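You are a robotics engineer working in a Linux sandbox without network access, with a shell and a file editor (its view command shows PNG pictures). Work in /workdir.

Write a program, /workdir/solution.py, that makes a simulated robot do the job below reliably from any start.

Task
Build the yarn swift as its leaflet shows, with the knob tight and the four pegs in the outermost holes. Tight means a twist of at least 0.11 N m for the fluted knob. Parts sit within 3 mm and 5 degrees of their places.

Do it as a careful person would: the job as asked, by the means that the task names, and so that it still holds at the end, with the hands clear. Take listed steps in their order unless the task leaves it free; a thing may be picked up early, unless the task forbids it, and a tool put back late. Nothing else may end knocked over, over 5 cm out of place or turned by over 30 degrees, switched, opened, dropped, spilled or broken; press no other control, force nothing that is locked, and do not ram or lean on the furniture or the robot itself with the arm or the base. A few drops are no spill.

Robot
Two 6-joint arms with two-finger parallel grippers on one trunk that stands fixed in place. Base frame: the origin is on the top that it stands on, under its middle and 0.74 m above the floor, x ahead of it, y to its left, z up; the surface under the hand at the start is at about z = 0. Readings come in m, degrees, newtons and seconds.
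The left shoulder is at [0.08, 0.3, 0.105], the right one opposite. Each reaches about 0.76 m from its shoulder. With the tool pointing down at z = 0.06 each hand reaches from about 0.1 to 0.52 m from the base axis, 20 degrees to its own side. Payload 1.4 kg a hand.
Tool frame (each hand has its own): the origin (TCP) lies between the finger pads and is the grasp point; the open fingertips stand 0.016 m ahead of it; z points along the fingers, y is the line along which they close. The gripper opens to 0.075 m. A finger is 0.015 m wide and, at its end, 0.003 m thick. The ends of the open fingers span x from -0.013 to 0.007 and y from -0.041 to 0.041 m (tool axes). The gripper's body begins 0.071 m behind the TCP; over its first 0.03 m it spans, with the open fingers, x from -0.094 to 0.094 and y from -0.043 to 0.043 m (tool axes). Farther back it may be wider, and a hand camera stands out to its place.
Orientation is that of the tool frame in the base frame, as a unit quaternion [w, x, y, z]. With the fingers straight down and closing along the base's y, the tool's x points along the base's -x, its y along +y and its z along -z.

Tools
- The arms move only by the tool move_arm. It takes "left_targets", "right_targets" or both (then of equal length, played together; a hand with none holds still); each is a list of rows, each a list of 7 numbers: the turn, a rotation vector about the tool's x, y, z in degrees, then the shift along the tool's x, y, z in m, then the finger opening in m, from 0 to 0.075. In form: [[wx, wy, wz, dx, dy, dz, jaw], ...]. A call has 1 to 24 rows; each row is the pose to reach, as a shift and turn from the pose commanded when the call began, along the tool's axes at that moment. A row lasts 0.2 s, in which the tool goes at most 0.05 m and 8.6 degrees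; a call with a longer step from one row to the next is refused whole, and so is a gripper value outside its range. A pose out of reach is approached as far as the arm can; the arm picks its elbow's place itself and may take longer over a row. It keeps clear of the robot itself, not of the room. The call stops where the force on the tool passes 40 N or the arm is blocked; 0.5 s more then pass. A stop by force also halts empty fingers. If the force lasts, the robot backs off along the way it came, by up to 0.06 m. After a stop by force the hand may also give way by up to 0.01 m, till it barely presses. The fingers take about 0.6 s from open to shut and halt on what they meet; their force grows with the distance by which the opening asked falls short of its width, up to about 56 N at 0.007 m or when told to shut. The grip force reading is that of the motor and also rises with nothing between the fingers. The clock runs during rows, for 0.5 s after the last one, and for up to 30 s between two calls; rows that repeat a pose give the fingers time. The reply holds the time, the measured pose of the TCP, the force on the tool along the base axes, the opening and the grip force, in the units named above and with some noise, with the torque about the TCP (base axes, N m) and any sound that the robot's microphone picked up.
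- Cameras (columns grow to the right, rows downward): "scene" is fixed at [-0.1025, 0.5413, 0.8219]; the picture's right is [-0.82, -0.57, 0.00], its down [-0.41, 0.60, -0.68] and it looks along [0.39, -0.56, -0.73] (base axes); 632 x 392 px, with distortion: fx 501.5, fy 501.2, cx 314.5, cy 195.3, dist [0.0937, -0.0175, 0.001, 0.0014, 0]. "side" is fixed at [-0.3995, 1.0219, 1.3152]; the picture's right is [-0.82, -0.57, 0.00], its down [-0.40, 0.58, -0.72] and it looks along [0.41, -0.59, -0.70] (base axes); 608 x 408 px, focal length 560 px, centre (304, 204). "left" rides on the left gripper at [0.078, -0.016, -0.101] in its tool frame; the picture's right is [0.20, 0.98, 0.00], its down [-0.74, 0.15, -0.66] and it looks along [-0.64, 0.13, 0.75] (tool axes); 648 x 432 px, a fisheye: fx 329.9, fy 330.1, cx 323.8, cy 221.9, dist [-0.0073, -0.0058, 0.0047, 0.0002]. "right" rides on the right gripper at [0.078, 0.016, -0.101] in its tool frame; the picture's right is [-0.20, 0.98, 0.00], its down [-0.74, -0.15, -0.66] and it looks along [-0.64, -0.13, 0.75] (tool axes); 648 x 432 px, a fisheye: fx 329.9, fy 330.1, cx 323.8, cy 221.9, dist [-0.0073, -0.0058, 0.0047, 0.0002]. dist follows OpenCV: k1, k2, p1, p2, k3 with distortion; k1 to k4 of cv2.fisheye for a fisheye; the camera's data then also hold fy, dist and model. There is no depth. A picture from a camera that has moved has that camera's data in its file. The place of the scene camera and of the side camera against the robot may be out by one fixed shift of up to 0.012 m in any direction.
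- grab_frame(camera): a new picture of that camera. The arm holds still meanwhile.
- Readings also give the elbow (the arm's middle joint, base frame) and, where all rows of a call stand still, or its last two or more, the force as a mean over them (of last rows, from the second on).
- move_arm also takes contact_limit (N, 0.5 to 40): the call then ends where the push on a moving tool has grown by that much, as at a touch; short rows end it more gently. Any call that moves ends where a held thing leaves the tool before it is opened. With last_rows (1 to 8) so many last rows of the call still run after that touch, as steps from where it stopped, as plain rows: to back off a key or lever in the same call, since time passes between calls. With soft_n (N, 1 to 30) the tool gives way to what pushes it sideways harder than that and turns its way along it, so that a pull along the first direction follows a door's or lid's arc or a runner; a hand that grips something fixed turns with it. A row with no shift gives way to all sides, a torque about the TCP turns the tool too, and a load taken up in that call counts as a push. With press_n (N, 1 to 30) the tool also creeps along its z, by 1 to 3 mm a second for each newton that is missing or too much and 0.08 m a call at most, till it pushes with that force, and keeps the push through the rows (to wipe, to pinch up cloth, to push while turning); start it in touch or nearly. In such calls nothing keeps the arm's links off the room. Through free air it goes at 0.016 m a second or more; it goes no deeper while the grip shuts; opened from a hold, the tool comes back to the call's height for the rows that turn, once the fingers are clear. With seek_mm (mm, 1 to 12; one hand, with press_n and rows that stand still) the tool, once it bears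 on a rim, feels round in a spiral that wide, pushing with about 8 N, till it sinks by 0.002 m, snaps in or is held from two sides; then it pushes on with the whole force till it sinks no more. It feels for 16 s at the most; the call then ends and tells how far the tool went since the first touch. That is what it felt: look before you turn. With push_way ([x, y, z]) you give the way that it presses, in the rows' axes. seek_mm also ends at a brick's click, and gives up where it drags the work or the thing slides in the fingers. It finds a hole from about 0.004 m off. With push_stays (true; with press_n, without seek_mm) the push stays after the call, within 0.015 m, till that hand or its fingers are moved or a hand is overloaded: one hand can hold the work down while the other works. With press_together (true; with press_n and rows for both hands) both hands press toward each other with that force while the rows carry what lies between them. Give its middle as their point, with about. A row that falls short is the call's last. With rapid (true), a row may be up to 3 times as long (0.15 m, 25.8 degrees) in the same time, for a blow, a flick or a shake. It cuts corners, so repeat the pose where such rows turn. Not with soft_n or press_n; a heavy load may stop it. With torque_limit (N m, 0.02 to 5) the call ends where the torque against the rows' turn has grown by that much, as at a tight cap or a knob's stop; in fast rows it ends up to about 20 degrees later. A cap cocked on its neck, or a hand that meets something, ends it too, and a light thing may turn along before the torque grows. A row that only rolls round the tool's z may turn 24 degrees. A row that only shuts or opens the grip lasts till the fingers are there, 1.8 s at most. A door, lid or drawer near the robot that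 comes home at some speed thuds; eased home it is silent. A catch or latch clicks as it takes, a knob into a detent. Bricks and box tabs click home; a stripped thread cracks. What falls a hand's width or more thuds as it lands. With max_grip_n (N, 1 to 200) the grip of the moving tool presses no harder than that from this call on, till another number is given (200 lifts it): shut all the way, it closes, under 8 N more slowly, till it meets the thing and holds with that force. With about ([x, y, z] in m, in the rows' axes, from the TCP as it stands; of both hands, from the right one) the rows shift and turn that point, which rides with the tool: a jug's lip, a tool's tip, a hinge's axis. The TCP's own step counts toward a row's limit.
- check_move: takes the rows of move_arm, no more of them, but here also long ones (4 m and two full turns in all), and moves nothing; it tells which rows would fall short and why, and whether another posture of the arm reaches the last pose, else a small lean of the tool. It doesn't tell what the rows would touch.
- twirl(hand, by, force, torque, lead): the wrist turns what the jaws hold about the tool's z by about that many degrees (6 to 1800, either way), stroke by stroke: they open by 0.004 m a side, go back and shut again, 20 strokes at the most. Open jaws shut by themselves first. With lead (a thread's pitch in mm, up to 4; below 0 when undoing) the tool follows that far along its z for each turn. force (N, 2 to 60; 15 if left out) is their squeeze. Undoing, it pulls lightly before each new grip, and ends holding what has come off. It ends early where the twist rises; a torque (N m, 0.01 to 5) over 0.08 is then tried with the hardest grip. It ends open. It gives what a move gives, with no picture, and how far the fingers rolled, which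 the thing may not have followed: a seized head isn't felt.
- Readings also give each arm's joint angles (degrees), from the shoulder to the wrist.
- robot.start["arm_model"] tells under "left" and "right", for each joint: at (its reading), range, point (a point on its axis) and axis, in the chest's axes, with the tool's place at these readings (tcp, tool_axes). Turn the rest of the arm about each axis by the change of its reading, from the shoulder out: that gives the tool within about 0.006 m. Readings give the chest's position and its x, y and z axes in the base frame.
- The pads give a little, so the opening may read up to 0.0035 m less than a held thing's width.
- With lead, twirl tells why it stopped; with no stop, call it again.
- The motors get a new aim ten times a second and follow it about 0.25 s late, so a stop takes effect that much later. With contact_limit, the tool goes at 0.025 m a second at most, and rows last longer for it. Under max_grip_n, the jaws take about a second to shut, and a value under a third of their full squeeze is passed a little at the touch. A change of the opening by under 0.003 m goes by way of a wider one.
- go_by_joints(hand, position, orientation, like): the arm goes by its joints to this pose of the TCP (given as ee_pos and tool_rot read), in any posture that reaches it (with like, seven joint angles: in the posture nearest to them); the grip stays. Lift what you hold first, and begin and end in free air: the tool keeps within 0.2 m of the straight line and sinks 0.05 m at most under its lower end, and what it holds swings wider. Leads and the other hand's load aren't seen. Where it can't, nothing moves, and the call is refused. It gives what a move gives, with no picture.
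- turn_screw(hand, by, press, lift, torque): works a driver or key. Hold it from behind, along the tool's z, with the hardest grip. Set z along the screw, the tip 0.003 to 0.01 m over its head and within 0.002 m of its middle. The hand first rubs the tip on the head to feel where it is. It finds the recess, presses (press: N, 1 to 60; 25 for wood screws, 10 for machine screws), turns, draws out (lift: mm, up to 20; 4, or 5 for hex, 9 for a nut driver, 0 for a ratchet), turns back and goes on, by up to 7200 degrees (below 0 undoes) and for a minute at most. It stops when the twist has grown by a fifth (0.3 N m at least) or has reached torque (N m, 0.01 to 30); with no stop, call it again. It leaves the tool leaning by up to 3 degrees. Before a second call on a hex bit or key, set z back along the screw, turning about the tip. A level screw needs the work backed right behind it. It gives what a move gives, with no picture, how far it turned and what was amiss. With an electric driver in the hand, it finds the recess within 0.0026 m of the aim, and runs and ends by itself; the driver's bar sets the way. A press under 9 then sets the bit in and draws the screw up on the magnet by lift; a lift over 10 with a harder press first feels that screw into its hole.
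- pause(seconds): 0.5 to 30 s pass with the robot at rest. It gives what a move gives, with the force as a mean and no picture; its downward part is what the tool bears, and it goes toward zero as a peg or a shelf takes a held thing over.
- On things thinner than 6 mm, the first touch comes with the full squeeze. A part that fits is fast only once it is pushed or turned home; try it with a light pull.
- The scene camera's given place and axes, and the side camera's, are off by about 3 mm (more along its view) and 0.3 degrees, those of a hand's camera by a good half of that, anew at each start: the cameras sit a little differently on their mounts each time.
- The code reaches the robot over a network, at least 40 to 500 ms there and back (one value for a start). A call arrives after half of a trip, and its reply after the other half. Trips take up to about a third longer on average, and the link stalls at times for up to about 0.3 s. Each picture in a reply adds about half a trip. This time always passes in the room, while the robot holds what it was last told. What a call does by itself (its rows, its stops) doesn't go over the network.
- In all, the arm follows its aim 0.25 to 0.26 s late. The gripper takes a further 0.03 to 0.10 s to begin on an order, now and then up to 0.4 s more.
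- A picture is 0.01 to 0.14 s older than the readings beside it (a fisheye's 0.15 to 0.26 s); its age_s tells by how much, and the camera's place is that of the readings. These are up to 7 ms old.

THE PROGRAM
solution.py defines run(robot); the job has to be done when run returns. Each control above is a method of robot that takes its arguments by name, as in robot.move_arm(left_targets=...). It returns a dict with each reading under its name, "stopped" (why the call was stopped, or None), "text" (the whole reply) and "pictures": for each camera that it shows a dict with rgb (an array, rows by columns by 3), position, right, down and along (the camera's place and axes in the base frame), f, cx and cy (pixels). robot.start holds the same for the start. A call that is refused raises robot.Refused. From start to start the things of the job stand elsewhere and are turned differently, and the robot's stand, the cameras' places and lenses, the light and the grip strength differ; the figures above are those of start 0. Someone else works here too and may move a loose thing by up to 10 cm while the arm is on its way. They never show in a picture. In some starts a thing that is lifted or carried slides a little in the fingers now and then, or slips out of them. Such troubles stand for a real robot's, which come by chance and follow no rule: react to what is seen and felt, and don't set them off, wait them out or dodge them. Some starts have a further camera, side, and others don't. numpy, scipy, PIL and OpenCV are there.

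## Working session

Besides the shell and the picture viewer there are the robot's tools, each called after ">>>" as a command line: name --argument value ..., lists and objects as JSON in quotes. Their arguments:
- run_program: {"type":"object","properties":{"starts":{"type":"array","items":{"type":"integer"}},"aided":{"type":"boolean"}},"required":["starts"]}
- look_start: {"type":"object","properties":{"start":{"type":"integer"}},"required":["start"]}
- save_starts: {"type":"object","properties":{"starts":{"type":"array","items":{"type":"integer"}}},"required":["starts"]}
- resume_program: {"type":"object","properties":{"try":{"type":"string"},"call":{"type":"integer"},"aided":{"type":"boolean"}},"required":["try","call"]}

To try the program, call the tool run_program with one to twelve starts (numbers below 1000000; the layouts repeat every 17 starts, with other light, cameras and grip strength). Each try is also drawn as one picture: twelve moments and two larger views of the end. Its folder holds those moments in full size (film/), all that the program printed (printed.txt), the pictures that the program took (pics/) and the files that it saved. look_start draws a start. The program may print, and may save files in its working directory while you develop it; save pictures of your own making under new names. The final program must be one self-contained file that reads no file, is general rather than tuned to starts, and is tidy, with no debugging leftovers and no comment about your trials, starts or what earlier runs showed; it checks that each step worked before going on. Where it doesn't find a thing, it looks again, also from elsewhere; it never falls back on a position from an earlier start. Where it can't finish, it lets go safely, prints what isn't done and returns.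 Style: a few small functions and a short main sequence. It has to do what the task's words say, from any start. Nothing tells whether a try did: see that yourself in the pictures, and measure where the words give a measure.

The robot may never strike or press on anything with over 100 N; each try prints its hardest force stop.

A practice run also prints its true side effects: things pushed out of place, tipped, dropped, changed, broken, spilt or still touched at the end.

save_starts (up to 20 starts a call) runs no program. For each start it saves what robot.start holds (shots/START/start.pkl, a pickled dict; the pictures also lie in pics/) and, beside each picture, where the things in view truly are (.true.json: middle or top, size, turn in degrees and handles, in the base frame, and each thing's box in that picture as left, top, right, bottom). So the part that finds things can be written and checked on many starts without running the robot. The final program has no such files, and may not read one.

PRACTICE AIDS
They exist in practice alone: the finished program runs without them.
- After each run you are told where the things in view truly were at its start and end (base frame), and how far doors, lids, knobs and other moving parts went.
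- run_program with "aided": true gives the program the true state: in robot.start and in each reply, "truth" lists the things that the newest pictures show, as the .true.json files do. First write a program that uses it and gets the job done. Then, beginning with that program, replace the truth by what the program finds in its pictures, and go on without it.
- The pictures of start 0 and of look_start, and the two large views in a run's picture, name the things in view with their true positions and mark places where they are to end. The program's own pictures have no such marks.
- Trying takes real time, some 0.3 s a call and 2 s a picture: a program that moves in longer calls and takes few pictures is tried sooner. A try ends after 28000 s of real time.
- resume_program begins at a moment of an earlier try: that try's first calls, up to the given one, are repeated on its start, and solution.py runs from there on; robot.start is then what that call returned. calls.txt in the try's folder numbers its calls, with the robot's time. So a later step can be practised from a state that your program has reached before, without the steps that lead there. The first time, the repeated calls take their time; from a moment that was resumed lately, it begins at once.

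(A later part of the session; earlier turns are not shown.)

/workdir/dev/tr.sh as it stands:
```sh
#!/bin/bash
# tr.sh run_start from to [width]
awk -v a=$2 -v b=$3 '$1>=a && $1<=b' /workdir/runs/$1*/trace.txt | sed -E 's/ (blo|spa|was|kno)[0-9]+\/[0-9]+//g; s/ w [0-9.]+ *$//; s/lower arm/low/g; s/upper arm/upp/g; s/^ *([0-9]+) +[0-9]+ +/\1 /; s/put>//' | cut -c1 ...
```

>>> run_program --starts '[56,52,59,61,63,64,57,55]' --aided true

```text
start 56: the program ran to its end; ended at 829 s after 434 calls; force stops 0; side effects: none; picture: runs/027_start56/film.png
truly, at the start (base frame, m): swift foot middle [0.261, -0.03, 0.045], turned -18.0 degrees; thick spacer middle [0.415, -0.093, 0.011], turned 52.0 degrees; nylon washer middle [0.483, -0.123, 0.004], turned 105.0 degrees; lower swift arm middle [0.139, 0.237, 0.01], turned 45.0 degrees; upper swift arm middle [0.488, -0.244, 0.01], turned 51.0 degrees; swift peg middle [0.138, 0.065, 0.072], turned -36.0 degrees; swift peg middle [0.165, 0.101, 0.072], turned -36.0 degrees; swift peg middle [0.192, 0.137, 0.072], turned -36.0 degrees; swift peg middle [0.218, 0.173, 0.072], turned -36.0 degrees; fluted knob middle [0.365, -0.225, 0.013], turned 35.0 degrees; leaflet middle [0.492, 0.157, 0.133], turned -38.0 degrees; peg block middle [0.178, 0.119, 0.012], turned -36.0 degrees; tulip bloom middle [0.0, 0.354, 0.02], turned -45.0 degrees; tulip bloom middle [-0.018, 0.442, 0.02], turned -45.0 degrees; tulip bloom middle [-0.071, 0.283, 0.02], turned -45.0 degrees; tulip bloom middle [-0.088, 0.371, 0.02], turned -45.0 degrees
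truly, at the end (base frame, m): swift foot middle [0.256, -0.064, 0.045], turned -16.0 degrees; thick spacer middle [0.256, -0.064, 0.037], turned 54.0 degrees; nylon washer middle [0.256, -0.064, 0.072], turned 77.0 degrees; lower swift arm middle [0.256, -0.064, 0.058], turned -88.0 degrees; upper swift arm middle [0.256, -0.064, 0.058], turned 2.0 degrees; swift peg middle [0.264, -0.264, 0.116], turned -87.0 degrees; swift peg middle [0.248, 0.135, 0.116], turned 17.0 degrees; swift peg middle [0.455, -0.056, 0.116], turned -40.0 degrees; swift peg middle [0.056, -0.072, 0.116], turned -103.0 degrees; fluted knob middle [0.256, -0.064, 0.09], turned 30.0 degrees; tulip bloom middle [-0.018, 0.442, 0.02], turned -45.0 degrees; tulip bloom middle [0.0, 0.354, 0.02], turned -45.0 degrees; tulip bloom middle [-0.088, 0.371, 0.02], turned -45.0 degrees; tulip bloom middle [-0.071, 0.283, 0.02], turned -45.0 degrees; leaflet middle [-0.05, 0.727, 0.133], turned -45.0 degrees; peg block middle [0.178, 0.119, 0.012], turned -36.0 degrees
432 The yarn swift is built.
434 retries 0 calls 434 sim 829 real 1603

start 52: the program ran to its end; ended at 877 s after 505 calls; force stops 0; side effects: none; picture: runs/027_start52/film.png
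truly, at the start (base frame, m): swift foot middle [0.409, -0.296, 0.045], turned -7.0 degrees; thick spacer middle [0.169, -0.431, 0.011], turned 58.0 degrees; nylon washer middle [0.29, -0.471, 0.004], turned -108.0 degrees; lower swift arm middle [0.308, -0.024, 0.01], turned 2.0 degrees; upper swift arm middle [0.227, -0.532, 0.01], turned 179.0 degrees; swift peg middle [0.182, -0.151, 0.072], turned -89.0 degrees; swift peg middle [0.227, -0.15, 0.072], turned -89.0 degrees; swift peg middle [0.272, -0.15, 0.072], turned -89.0 degrees; swift peg middle [0.317, -0.149, 0.072], turned -89.0 degrees; fluted knob middle [0.279, -0.343, 0.013], turned 45.0 degrees; tulip bloom middle [0.35, 0.225, 0.02], turned -90.0 degrees; tulip bloom middle [0.45, 0.225, 0.02], turned -90.0 degrees; tulip bloom middle [0.4, 0.15, 0.02], turned -90.0 degrees; clay planter middle [0.37, 0.45, 0.023], turned -90.0 degrees; tulip bloom middle [0.25, 0.225, 0.02], turned -90.0 degrees; tulip bloom middle [0.3, 0.15, 0.02], turned -90.0 degrees
truly, at the end (base frame, m): swift foot middle [0.341, -0.267, 0.045], turned -17.0 degrees; thick spacer middle [0.341, -0.267, 0.037], turned 31.0 degrees; nylon washer middle [0.341, -0.267, 0.072], turned 26.0 degrees; lower swift arm middle [0.341, -0.267, 0.058], turned -22.0 degrees; upper swift arm middle [0.341, -0.266, 0.058], turned -112.0 degrees; swift peg middle [0.526, -0.343, 0.116], turned -128.0 degrees; swift peg middle [0.157, -0.19, 0.116], turned -68.0 degrees; swift peg middle [0.267, -0.452, 0.116], turned -96.0 degrees; swift peg middle [0.415, -0.081, 0.116], turned -97.0 degrees; fluted knob middle [0.341, -0.267, 0.09], turned -15.0 degrees; soil pad middle [0.245, 0.45, 0.026], turned -90.0 degrees; crochet toadstool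 middle [0.235, 0.675, 0.04], turned -90.0 degrees; clay planter middle [0.37, 0.45, 0.023], turned -90.0 degrees; tulip stem middle [0.276, 0.673, 0.074], turned -90.0 degrees; tulip bloom middle [0.25, 0.225, 0.02], turned -90.0 degrees; tulip stem middle [0.321, 0.674, 0.074], turned -90.0 degrees
504 The yarn swift is built.
505 retries 1 211:knob does not lie well in the hand. calls 505 sim 877 real 1746

start 59: the program ran to its end; ended at 1105 s after 522 calls; force stops 0; side effects: none; picture: runs/027_start59/film.png
truly, at the start (base frame, m): swift foot middle [0.324, -0.116, 0.045], turned 5.0 degrees; thick spacer middle [0.192, -0.181, 0.011], turned -3.0 degrees; nylon washer middle [0.113, -0.172, 0.004], turned 112.0 degrees; lower swift arm middle [0.333, 0.189, 0.01], turned 8.0 degrees; upper swift arm middle [0.391, -0.39, 0.01], turned 4.0 degrees; swift peg middle [0.281, 0.06, 0.072], turned -98.0 degrees; swift peg middle [0.326, 0.054, 0.072], turned -98.0 degrees; swift peg middle [0.37, 0.048, 0.072], turned -98.0 degrees; swift peg middle [0.415, 0.041, 0.072], turned -98.0 degrees; fluted knob middle [0.312, -0.283, 0.013], turned -67.0 degrees; tulip bloom middle [0.4, 0.35, 0.02], turned -90.0 degrees; tulip bloom middle [0.3, 0.35, 0.02], turned -90.0 degrees; tulip bloom middle [0.35, 0.425, 0.02], turned -90.0 degrees; tulip bloom middle [0.45, 0.425, 0.02], turned -90.0 degrees; tulip bloom middle [0.25, 0.425, 0.02], turned -90.0 degrees; leaflet middle [0.595, -0.122, 0.133], turned -90.0 degrees
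truly, at the end (base frame, m): swift foot middle [0.32, -0.114, 0.045], turned -1.0 degrees; thick spacer middle [0.319, -0.114, 0.037], turned 7.0 degrees; nylon washer middle [0.32, -0.114, 0.072], turned 135.0 degrees; lower swift arm middle [0.32, -0.115, 0.058], turned -46.0 degrees; upper swift arm middle [0.32, -0.115, 0.058], turned 44.0 degrees; swift peg middle [0.465, 0.023, 0.116], turned -83.0 degrees; swift peg middle [0.175, -0.253, 0.116], turned -62.0 degrees; swift peg middle [0.459, -0.259, 0.116], turned -63.0 degrees; swift peg middle [0.181, 0.03, 0.116], turned -91.0 degrees; fluted knob middle [0.32, -0.114, 0.09], turned -76.0 degrees; tulip bloom middle [0.25, 0.425, 0.02], turned -90.0 degrees; tulip bloom middle [0.3, 0.35, 0.02], turned -90.0 degrees; tulip bloom middle [0.35, 0.425, 0.02], turned -90.0 degrees; soil pad middle [0.245, 0.65, 0.026], turned -90.0 degrees; tulip bloom middle [0.4, 0.35, 0.02], turned -90.0 degrees; tulip bloom middle [0.45, 0.425, 0.02], turned -90.0 degrees
521 The yarn swift is built.
522 retries 0 calls 522 sim 1104 real 2051

start 61: the program ran to its end; ended at 1198 s after 518 calls; force stops 0; side effects: swift peg2 is still touched; picture: runs/027_start61/film.png
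truly, at the start (base frame, m): swift foot middle [0.405, 0.001, 0.045], turned -12.0 degrees; thick spacer middle [0.324, -0.194, 0.011], turned -100.0 degrees; nylon washer middle [0.24, 0.002, 0.004], turned -131.0 degrees; lower swift arm middle [0.366, 0.294, 0.01], turned -8.0 degrees; upper swift arm middle [0.414, -0.366, 0.01], turned 0.0 degrees; swift peg middle [0.306, 0.154, 0.072], turned -90.0 degrees; swift peg middle [0.351, 0.153, 0.072], turned -90.0 degrees; swift peg middle [0.396, 0.153, 0.072], turned -90.0 degrees; swift peg middle [0.441, 0.153, 0.072], turned -90.0 degrees; fluted knob middle [0.403, -0.2, 0.013], turned 136.0 degrees; peg block middle [0.374, 0.153, 0.012], turned -90.0 degrees; tulip bloom middle [0.4, 0.45, 0.02], turned -90.0 degrees; tulip bloom middle [0.3, 0.45, 0.02], turned -90.0 degrees; tulip bloom middle [0.35, 0.525, 0.02], turned -90.0 degrees; tulip bloom middle [0.45, 0.525, 0.02], turned -90.0 degrees; tulip bloom middle [0.25, 0.525, 0.02], turned -90.0 degrees
truly, at the end (base frame, m): swift foot middle [0.359, 0.0, 0.045], turned -10.0 degrees; thick spacer middle [0.359, 0.0, 0.037], turned -99.0 degrees; nylon washer middle [0.359, 0.0, 0.072], turned 176.0 degrees; lower swift arm middle [0.359, 0.0, 0.058], turned -40.0 degrees; upper swift arm middle [0.359, 0.0, 0.058], turned 49.0 degrees; swift peg middle [0.306, 0.154, 0.072], turned -90.0 degrees; swift peg middle [0.228, -0.151, 0.132], turned -130.0 degrees; swift peg middle [0.49, 0.151, 0.115], turned -100.0 degrees; swift peg middle [0.206, 0.13, 0.115], turned -100.0 degrees; fluted knob middle [0.359, 0.0, 0.09], turned 142.0 degrees; peg block middle [0.373, 0.153, 0.012], turned -90.0 degrees; leaflet middle [0.636, -0.021, 0.133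], turned -91.0 degrees
518 ve(part, seat, seat.entry + above), tolerance, origin(part.offset))
    ~~~~~~~~~~~^^^^^^^^^^^^^^^^^^^^^^^^^^^^^^^^^^^^^^^^^^^^^^^^^^^^^^^^^^^^^^^^^^^^^^^^^^^^
  File "solution.py", line 1459, in settle
    if stopped := self.send(self.aims(BOB @ goal)):
                  ~~~~~~~~~^^^^^^^^^^^^^^^^^^^^^^^
  File "solution.py", line 1991, in _send2
    r=_send(h,joints,**o); R=h.robot; n=h.arm.name; L=R.last
  File "solution.py", line 1416, in send
    reply = self.robot.move_arm(**{self.arm.name + "_targets": rows}, **options)
  File "solution.py", line 1984, in move_arm
    def move_arm(s,**kw): return s._do('move_arm',kw)
                                 ~~~~~^^^^^^^^^^^^^^^
  File "solution.py", line 1978, in _do
    if s.n>850 or _time.time()-s.t0>2500: raise RuntimeError('call limit')
                                          ^^^^^^^^^^^^^^^^^^^^^^^^^^^^^^^^
RuntimeError: call limit

518 retries 3 193:washer does not go down. 231:washer does not go down. 272:washer does not go down. calls 518 sim 1198 real 2502

start 63: the program ran to its end; ended at 1025 s after 483 calls; force stops 0; side effects: none; picture: runs/027_start63/film.png
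truly, at the start (base frame, m): swift foot middle [0.36, 0.008, 0.045], turned -95.0 degrees; thick spacer middle [0.157, -0.224, 0.011], turned -46.0 degrees; nylon washer middle [0.434, -0.135, 0.004], turned 9.0 degrees; lower swift arm middle [0.405, 0.302, 0.01], turned -20.0 degrees; upper swift arm middle [0.35, -0.375, 0.01], turned 58.0 degrees; swift peg middle [0.319, 0.155, 0.072], turned -95.0 degrees; swift peg middle [0.364, 0.151, 0.072], turned -95.0 degrees; swift peg middle [0.409, 0.147, 0.072], turned -95.0 degrees; swift peg middle [0.454, 0.143, 0.072], turned -95.0 degrees; fluted knob middle [0.139, -0.079, 0.013], turned -32.0 degrees; tulip bloom middle [0.4, 0.45, 0.02], turned -90.0 degrees; peg block middle [0.386, 0.149, 0.012], turned -95.0 degrees; tulip bloom middle [0.3, 0.45, 0.02], turned -90.0 degrees; tulip bloom middle [0.35, 0.525, 0.02], turned -90.0 degrees; tulip bloom middle [0.45, 0.525, 0.02], turned -90.0 degrees; tulip bloom middle [0.25, 0.525, 0.02], turned -90.0 degrees
truly, at the end (base frame, m): swift foot middle [0.28, 0.02, 0.045], turned -95.0 degrees; thick spacer middle [0.28, 0.021, 0.037], turned -107.0 degrees; nylon washer middle [0.281, 0.02, 0.072], turned 10.0 degrees; lower swift arm middle [0.28, 0.02, 0.058], turned -75.0 degrees; upper swift arm middle [0.28, 0.02, 0.058], turned 16.0 degrees; swift peg middle [0.334, -0.172, 0.116], turned -105.0 degrees; swift peg middle [0.227, 0.213, 0.116], turned -105.0 degrees; swift peg middle [0.473, 0.075, 0.116], turned -148.0 degrees; swift peg middle [0.088, -0.035, 0.116], turned -180.0 degrees; fluted knob middle [0.28, 0.02, 0.09], turned -29.0 degrees; tulip bloom middle [0.25, 0.525, 0.02], turned -90.0 degrees; tulip bloom middle [0.3, 0.45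, 0.02], turned -90.0 degrees; tulip bloom middle [0.35, 0.525, 0.02], turned -90.0 degrees; tulip bloom middle [0.4, 0.45, 0.02], turned -90.0 degrees; tulip bloom middle [0.45, 0.525, 0.02], turned -90.0 degrees; clay planter middle [0.37, 0.75, 0.023], turned -90.0 degrees
481 The yarn swift is built.
483 retries 1 101:left arm was stopped (stopped in row 6 ( calls 483 sim 1025 real 1836

start 64: the program ran to its end; ended at 821 s after 458 calls; force stops 0; side effects: none; picture: runs/027_start64/film.png
truly, at the start (base frame, m): swift foot middle [0.393, -0.25, 0.045], turned 152.0 degrees; thick spacer middle [0.213, -0.246, 0.011], turned -175.0 degrees; nylon washer middle [0.238, -0.149, 0.004], turned -102.0 degrees; lower swift arm middle [0.454, 0.117, 0.01], turned 178.0 degrees; upper swift arm middle [0.24, -0.483, 0.01], turned 0.0 degrees; swift peg middle [0.229, -0.028, 0.072], turned -108.0 degrees; swift peg middle [0.272, -0.042, 0.072], turned -108.0 degrees; swift peg middle [0.314, -0.056, 0.072], turned -108.0 degrees; swift peg middle [0.357, -0.07, 0.072], turned -108.0 degrees; fluted knob middle [0.232, -0.324, 0.013], turned -167.0 degrees; tulip bloom middle [0.4, 0.25, 0.02], turned -90.0 degrees; tulip bloom middle [0.35, 0.325, 0.02], turned -90.0 degrees; tulip bloom middle [0.45, 0.325, 0.02], turned -90.0 degrees; tulip bloom middle [0.3, 0.25, 0.02], turned -90.0 degrees; tulip bloom middle [0.25, 0.325, 0.02], turned -90.0 degrees; leaflet middle [0.633, -0.217, 0.133], turned -87.0 degrees
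truly, at the end (base frame, m): swift foot middle [0.34, -0.279, 0.045], turned 145.0 degrees; thick spacer middle [0.34, -0.279, 0.037], turned -170.0 degrees; nylon washer middle [0.34, -0.279, 0.072], turned -127.0 degrees; lower swift arm middle [0.34, -0.279, 0.058], turned 147.0 degrees; upper swift arm middle [0.34, -0.279, 0.058], turned 56.0 degrees; swift peg middle [0.173, -0.169, 0.116], turned -138.0 degrees; swift peg middle [0.507, -0.389, 0.116], turned -139.0 degrees; swift peg middle [0.451, -0.113, 0.116], turned -139.0 degrees; swift peg middle [0.23, -0.446, 0.116], turned -138.0 degrees; fluted knob middle [0.34, -0.279, 0.09], turned -114.0 degrees; soil pad middle [0.245, 0.55, 0.026], turned -90.0 degrees; tulip bloom middle [0.25, 0.325, 0.02], turned -90.0 degrees; tulip bloom middle [0.35, 0.325, 0.02], turned -90.0 degrees; tulip bloom middle [0.3, 0.25, 0.02], turned -90.0 degrees; clay planter middle [0.37, 0.55, 0.023], turned -90.0 degrees; tulip bloom middle [0.4, 0.25, 0.02], turned -90.0 degrees
457 The yarn swift is built.
458 retries 2 161:washer is not where it was. 163:Beginning the step anew, because no hand calls 458 sim 821 real 1570

start 57: the program ran to its end; ended at 941 s after 496 calls; force stops 0; side effects: none; picture: runs/027_start57/film.png
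truly, at the start (base frame, m): swift foot middle [0.4, 0.031, 0.045], turned 44.0 degrees; thick spacer middle [0.232, 0.11, 0.011], turned -73.0 degrees; nylon washer middle [0.4, -0.23, 0.004], turned 154.0 degrees; lower swift arm middle [0.384, 0.338, 0.01], turned -178.0 degrees; upper swift arm middle [0.25, -0.137, 0.01], turned 4.0 degrees; swift peg middle [0.363, 0.195, 0.072], turned -88.0 degrees; swift peg middle [0.407, 0.197, 0.072], turned -88.0 degrees; swift peg middle [0.452, 0.198, 0.072], turned -88.0 degrees; swift peg middle [0.497, 0.2, 0.072], turned -88.0 degrees; fluted knob middle [0.18, -0.063, 0.013], turned -167.0 degrees; peg block middle [0.43, 0.197, 0.012], turned -88.0 degrees; tulip bloom middle [0.4, 0.55, 0.02], turned -90.0 degrees; tulip bloom middle [0.3, 0.55, 0.02], turned -90.0 degrees; leaflet middle [0.643, 0.057, 0.133], turned -90.0 degrees; tulip bloom middle [0.35, 0.625, 0.02], turned -90.0 degrees; tulip bloom middle [0.45, 0.625, 0.02], turned -90.0 degrees
truly, at the end (base frame, m): swift foot middle [0.31, 0.061, 0.045], turned 38.0 degrees; thick spacer middle [0.31, 0.062, 0.037], turned -79.0 degrees; nylon washer middle [0.31, 0.061, 0.072], turned 162.0 degrees; lower swift arm middle [0.31, 0.061, 0.058], turned -158.0 degrees; upper swift arm middle [0.31, 0.061, 0.058], turned -68.0 degrees; swift peg middle [0.235, 0.246, 0.116], turned -113.0 degrees; swift peg middle [0.496, 0.134, 0.116], turned -97.0 degrees; swift peg middle [0.124, -0.013, 0.116], turned -144.0 degrees; swift peg middle [0.384, -0.125, 0.116], turned -81.0 degrees; fluted knob middle [0.31, 0.061, 0.09], turned 109.0 degrees; tulip bloom middle [0.3, 0.55, 0.02], turned -90.0 degrees; tulip bloom middle [0.25, 0.625, 0.02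], turned -90.0 degrees; tulip bloom middle [0.35, 0.625, 0.02], turned -90.0 degrees; tulip bloom middle [0.4, 0.55, 0.02], turned -90.0 degrees; tulip bloom middle [0.45, 0.625, 0.02], turned -90.0 degrees; peg block middle [0.429, 0.197, 0.012], turned -88.0 degrees
495 The yarn swift is built.
496 retries 1 194:knob does not lie well in the hand. calls 496 sim 941 real 1855

start 55: the program ran to its end; ended at 860 s after 448 calls; force stops 0; side effects: none; picture: runs/027_start55/film.png
truly, at the start (base frame, m): swift foot middle [0.297, 0.186, 0.045], turned -17.0 degrees; thick spacer middle [0.194, 0.029, 0.011], turned 165.0 degrees; nylon washer middle [0.329, 0.05, 0.004], turned -93.0 degrees; lower swift arm middle [0.484, 0.338, 0.01], turned 94.0 degrees; upper swift arm middle [0.28, -0.103, 0.01], turned 4.0 degrees; swift peg middle [0.266, 0.394, 0.072], turned -95.0 degrees; swift peg middle [0.311, 0.39, 0.072], turned -95.0 degrees; swift peg middle [0.356, 0.386, 0.072], turned -95.0 degrees; swift peg middle [0.401, 0.382, 0.072], turned -95.0 degrees; fluted knob middle [0.431, -0.207, 0.013], turned 115.0 degrees; tulip bloom middle [0.25, 0.725, 0.02], turned -90.0 degrees; tulip bloom middle [0.3, 0.65, 0.02], turned -90.0 degrees; tulip bloom middle [0.35, 0.725, 0.02], turned -90.0 degrees; tulip bloom middle [0.4, 0.65, 0.02], turned -90.0 degrees; tulip bloom middle [0.45, 0.725, 0.02], turned -90.0 degrees; peg block middle [0.333, 0.388, 0.012], turned -95.0 degrees
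truly, at the end (base frame, m): swift foot middle [0.298, 0.188, 0.045], turned -19.0 degrees; thick spacer middle [0.298, 0.188, 0.037], turned 164.0 degrees; nylon washer middle [0.298, 0.189, 0.072], turned -86.0 degrees; lower swift arm middle [0.299, 0.188, 0.058], turned 34.0 degrees; upper swift arm middle [0.299, 0.188, 0.058], turned -56.0 degrees; swift peg middle [0.188, 0.355, 0.116], turned -102.0 degrees; swift peg middle [0.133, 0.075, 0.116], turned -161.0 degrees; swift peg middle [0.464, 0.3, 0.116], turned -131.0 degrees; swift peg middle [0.409, 0.022, 0.116], turned -131.0 degrees; fluted knob middle [0.298, 0.188, 0.09], turned 117.0 degrees; peg block middle [0.332, 0.388, 0.012], turned -95.0 degrees; tulip bloom middle [0.3, 0.65, 0.02], turned -90.0 degrees; tulip bloom middle [0.25, 0.725, 0.02], turned -90.0 degrees; tulip bloom middle [0.4, 0.65, 0.02], turned -90.0 degrees; tulip bloom middle [0.35, 0.725, 0.02], turned -90.0 degrees
447 The yarn swift is built.
448 retries 0 calls 448 sim 860 real 1675
```

```bash
cd /workdir/dev; for s in 61 63 52 57 64; do echo == $s; grep -E '!!!' ../runs/027_start$s/trace.txt | cut -c1-250 | head -6; done; ./tr.sh 027_start61 146 196 200
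```

```text
== 61
193   422 !!! Trying again, because the washer does not go down.
231   536 !!! Trying again, because the washer does not go down.
272   636 !!! Trying again, because the washer does not go down.
518  1198 !!! ve(part, seat, seat.entry + above), tolerance, origin(part.offset))
518  1198 !!! retries 3 193:washer does not go down. 231:washer does not go down. 272:washer does not go down. calls 518 sim 1198 real 2502
== 63
101   222 !!! Trying again, because the left arm was stopped (stopped in row 6 (left hand): the held thing left the tool; the commanded pose is now the measured one).
481  1017 !!! The yarn swift is built.
483  1025 !!! retries 1 101:left arm was stopped (stopped in row 6 ( calls 483 sim 1025 real 1836
== 52
211   359 !!! Trying again, because the knob does not lie well in the hand.
504   873 !!! The yarn swift is built.
505   877 !!! retries 1 211:knob does not lie well in the hand. calls 505 sim 877 real 1746
== 57
194   352 !!! Trying again, because the knob does not lie well in the hand.
495   936 !!! The yarn swift is built.
496   941 !!! retries 1 194:knob does not lie well in the hand. calls 496 sim 941 real 1855
== 64
161   282 !!! Trying again, because the washer is not where it was.
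163   286 !!! Beginning the step anew, because no hand can bring the washer to its place.
457   816 !!! The yarn swift is built.
458   821 !!! retries 2 161:washer is not where it was. 163:Beginning the step anew, because no hand calls 458 sim 821 real 1570
146 r pick>travel 22 tcp [239.5 3.2 66.3] lag [0.1 -0.5 0.6 -0.5 -0.2 -0.4] miss [0.1 0.7 -0.6]
147 LOOK pick foo100/40 upp100/104 low99/95 peg100/40 peg100/38 peg100/7 washer err [-1.2 0.4 -0.1] tilt 0.0/0
148 r pick>settle 4 tcp [239.3 2.7 44.0] lag [0.1 0.1 0.3 -0.3 -0.1 -0.0] miss [0.4 0.0 1.5]
149 LOOK pick foo100/40 upp98/91 low98/100 peg100/40 peg100/25 washer err [-0.9 0.2 -0.1] tilt 0.0/0
150 r pick>settle 4 tcp [239.4 3.1 20.3] lag [0.1 0.3 0.4 -0.6 -0.2 0.1] miss [0.3 0.6 2.8]
151 r pick>settle 4 tcp [239.4 3.2 19.7] lag [0.1 0.1 0.4 -0.5 -0.1 -0.0] miss [0.4 0.8 2.2]
152 r pick>settle 4 tcp [239.4 2.7 18.4] lag [0.1 0.3 0.3 -0.2 -0.2 0.1] miss [0.3 0.4 0.9]
153 r pick>set_jaw 3 tcp [239.4 2.1 17.4] lag [0.1 0.3 -0.1 0.2 -0.0 0.1] miss [0.3 -0.1 -0.1]
154 r pick>settle 6 tcp [239.0 0.4 63.9] lag [0.0 -0.0 -0.5 0.2 0.0 -0.1] miss [-0.2 -1.9 -3.5]
155 LOOK pick foo100/40 upp100/104 low99/97 was*98/63 peg100/40 peg100/37 peg100/4 guess 0 1.13 inhand [-5.7 -0.2 16.1] washer err [-1.1 0.2 0.6] tilt 0.1/1
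155 === PUT washer right [358.3 0.9 68.4] posture [45.26 0.42 0.09 109.33 -20.19 0.03]
156 r travel 10 tcp [358.1 2.1 122.4] lag [-0.0 0.2 -0.1 0.2 -0.2 0.1] miss [-0.5 0.9 -1.2]
157 LOOK align foo100/40 upp95/125 low100/40 was*92/63 peg100/25 peg100/66 peg100/66 guess 0 1.04 inhand [-5.7 -0.2 15.5] off [-0.5 1.3 37.5] washer err [-1.3 -0.5 0.8] tilt 0.4/0 foot err [-1.7 -0.7 
158 r align>settle 3 tcp [356.5 1.3 112.5] lag [-0.1 0.2 0.1 -0.0 -0.3 -0.1] miss [-0.8 1.1 -0.3]
159 r align>settle 4 tcp [356.8 1.6 112.5] lag [-0.0 0.1 0.2 0.1 -0.3 -0.0] miss [-0.3 1.4 -0.2]
160 r align>settle 4 tcp [356.5 0.8 112.2] lag [-0.1 0.2 0.0 0.2 -0.2 -0.1] miss [-0.6 0.7 -0.5]
161 LOOK align foo100/40 upp96/127 low99/40 was*92/64 peg100/22 peg100/67 peg100/66 guess 0 1.04 inhand [-5.5 -0.1 15.2] off [-0.4 0.3 27.9] washer err [-1.5 -0.4 1.1] tilt 0.5/0 foot err [-2.0 -0.6 0
162 r align>settle 3 tcp [356.4 0.4 111.4] lag [0.1 0.1 0.1 -0.0 -0.6 0.0] miss [-0.2 -0.0 -1.1]
163 r slide_down 4 tcp [356.4 -0.2 96.8] lag [0.1 0.0 0.3 -0.4 -0.5 -0.0] miss [-0.3 -0.7 -0.5]
164 LOOK slide_down foo100/40 upp97/129 low100/40 was*92/53 peg85/28 peg98/68 peg100/55 guess 3 0.90 inhand [-5.1 0.0 14.5] off [-0.0 -1.0 13.2] washer err [-0.8 -0.8 1.4] tilt 5.2/1 foot err [-2.1 -0
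165 r slide_down 6 tcp [356.7 0.3 86.7] lag [0.1 0.7 0.5 -0.6 0.2 0.4] miss [1.3 -1.1 6.2]
166 LOOK slide_down foo100/40 upp99/126 low99/40 was*86/52 peg76/38 peg100/69 peg100/45 guess 0 0.86 inhand [-5.0 0.2 14.0] off [0.8 -0.4 3.8] washer err [-1.1 -0.9 2.0] tilt 0.2/6 foot err [-1.8 -0.5
167 r slide_down 4 tcp [356.7 0.8 86.8] lag [-0.1 0.5 0.8 -0.9 0.7 0.2] miss [1.2 -0.6 6.9]
168 LOOK slide_down foo100/40 upp99/126 low99/40 was*88/52 peg75/37 peg100/69 peg100/46 guess 0 0.90 inhand [-4.8 0.2 13.6] off [0.9 -0.3 4.4] washer err [-1.2 -0.9 2.6] tilt 1.0/7 foot err [-2.0 -0.6
169 r slide_down 18 tcp [356.1 0.7 86.9] lag [-0.2 1.1 -0.1 0.0 1.0 0.3] miss [0.7 -0.6 7.4]
170 r slide_down 4 tcp [356.2 1.0 86.9] lag [-0.2 0.6 0.6 -0.7 1.0 -0.0] miss [0.8 -0.4 7.5]
171 LOOK slide_down foo100/40 upp99/124 low99/40 was*88/52 peg75/37 peg100/69 peg100/46 guess 0 0.93 inhand [-4.7 0.2 13.4] off [0.9 -0.4 4.6] washer err [-1.4 -1.0 2.7] tilt 1.4/7 foot err [-2.1 -0.6
172 r slide_down 18 tcp [356.2 0.7 86.6] lag [-0.1 0.4 1.0 -1.2 0.8 0.1] miss [0.9 -0.7 7.4]
173 r slide_down 4 tcp [356.0 0.8 86.7] lag [-0.2 0.6 0.6 -0.7 0.8 -0.1] miss [0.7 -0.6 7.5]
174 LOOK slide_down foo100/40 upp99/120 low99/40 was*88/52 peg75/37 peg100/69 peg100/46 guess 0 0.93 inhand [-4.7 0.3 13.3] off [0.9 -0.6 4.6] washer err [-1.4 -1.2 2.7] tilt 1.2/7 foot err [-2.1 -0.6
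175 r slide_down 18 tcp [356.0 0.8 86.7] lag [-0.3 0.7 0.4 -0.5 1.2 -0.3] miss [0.7 -0.6 7.6]
176 r slide_down 4 tcp [356.3 0.7 86.6] lag [-0.2 0.5 0.7 -0.8 1.1 -0.2] miss [1.0 -0.7 7.5]
177 LOOK slide_down foo100/40 upp100/124 low99/40 was*88/52 peg75/37 peg100/69 peg100/46 guess 0 0.93 inhand [-4.6 0.3 13.2] off [0.8 -0.3 4.8] washer err [-1.3 -1.0 2.9] tilt 1.4/7 foot err [-1.9 -0.
178 r slide_down 18 tcp [356.2 0.9 86.6] lag [-0.1 0.9 0.4 -0.5 0.4 0.2] miss [0.7 -0.5 7.6]
179 r slide_down 4 tcp [356.3 1.0 86.5] lag [-0.2 0.7 0.6 -0.7 0.7 0.0] miss [0.7 -0.4 7.6]
180 LOOK slide_down foo100/40 upp99/124 low97/40 was*86/52 peg75/37 peg100/69 peg100/46 guess 0 0.89 inhand [-4.6 0.3 13.1] off [0.8 -0.4 4.7] washer err [-1.2 -1.1 2.8] tilt 1.2/6 foot err [-1.8 -0.7
181 r slide_down 18 tcp [356.2 0.8 86.7] lag [-0.2 0.8 0.5 -0.6 0.8 0.1] miss [0.6 -0.6 7.8]
182 r slide_down 4 tcp [356.2 0.9 86.5] lag [-0.1 0.7 0.6 -0.8 0.7 -0.0] miss [0.7 -0.5 7.7]
183 LOOK slide_down foo100/40 upp99/120 low98/40 was*84/52 peg76/38 peg100/69 peg100/46 guess 0 0.90 inhand [-4.5 0.3 13.0] off [0.9 -0.4 4.7] washer err [-1.2 -1.1 2.8] tilt 1.2/6 foot err [-1.9 -0.7
184 r slide_down 18 tcp [356.2 1.0 86.3] lag [-0.0 0.8 0.5 -0.5 0.4 -0.2] miss [0.7 -0.5 7.5]
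185 r slide_down 4 tcp [356.2 0.9 86.4] lag [-0.1 0.9 0.4 -0.4 0.6 -0.3] miss [0.7 -0.6 7.6]
186 LOOK slide_down foo100/40 upp99/120 low98/40 was*87/52 peg75/37 peg100/69 peg100/46 guess 0 0.92 inhand [-4.5 0.3 12.9] off [0.7 -0.2 4.6] washer err [-1.3 -0.9 2.7] tilt 1.2/6 foot err [-1.9 -0.7
187 r slide_down 18 tcp [356.0 0.9 86.1] lag [-0.0 0.9 0.5 -0.6 0.2 -0.2] miss [0.5 -0.6 7.4]
188 r slide_down 4 tcp [356.0 1.0 86.1] lag [-0.0 0.8 0.6 -0.6 0.2 -0.2] miss [0.5 -0.5 7.4]
189 LOOK slide_down foo100/40 upp99/120 low98/40 was*83/51 peg75/37 peg100/69 peg100/46 guess 0 0.89 inhand [-4.5 0.3 12.9] off [0.7 -0.4 4.4] washer err [-1.2 -1.1 2.6] tilt 0.9/5 foot err [-1.8 -0.6
190 r slide_down 18 tcp [356.5 0.9 86.1] lag [-0.1 0.9 0.4 -0.5 0.5 -0.0] miss [0.9 -0.6 7.4]
191 r slide_down 4 tcp [356.3 1.0 86.2] lag [-0.1 0.9 0.4 -0.4 0.5 0.0] miss [0.7 -0.5 7.5]
192 LOOK slide_down foo100/40 upp99/120 low98/40 was*81/52 peg76/39 peg100/69 peg100/46 guess 0 0.88 inhand [-4.5 0.3 12.9] off [0.7 -0.1 4.6] washer err [-1.2 -1.0 2.7] tilt 1.0/5 foot err [-1.8 -0.8
193 r slide_down 18 tcp [356.1 0.6 86.2] lag [-0.3 0.4 0.9 -1.1 1.1 -0.6] miss [0.5 -0.7 7.7]
193 !!! Trying again, because the washer does not go down.
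194 r recover>rise 6 tcp [356.6 1.1 128.5] lag [-0.0 -0.4 -0.2 0.3 -0.2 -0.0] miss [0.1 0.7 -4.8]
194 === PUT washer right [357.1 0.2 68.1] posture [45.53 0.42 0.08 109.65 -26.83 -0.08]
195 r travel 3 tcp [355.9 1.9 120.1] lag [-0.1 -0.2 0.6 -0.3 0.0 -0.4] miss [0.2 0.7 0.5]
196 LOOK align foo100/40 upp99/127 low100/40 was*86/65 peg100/19 peg100/66 peg96/66 guess 0 0.95 inhand [-4.5 0.3 12.9] off [-0.1 0.5 38.2] washer err [-0.5 -1.3 3.3] tilt 0.7/5 foot err [-1.3 -0.8 0.
```

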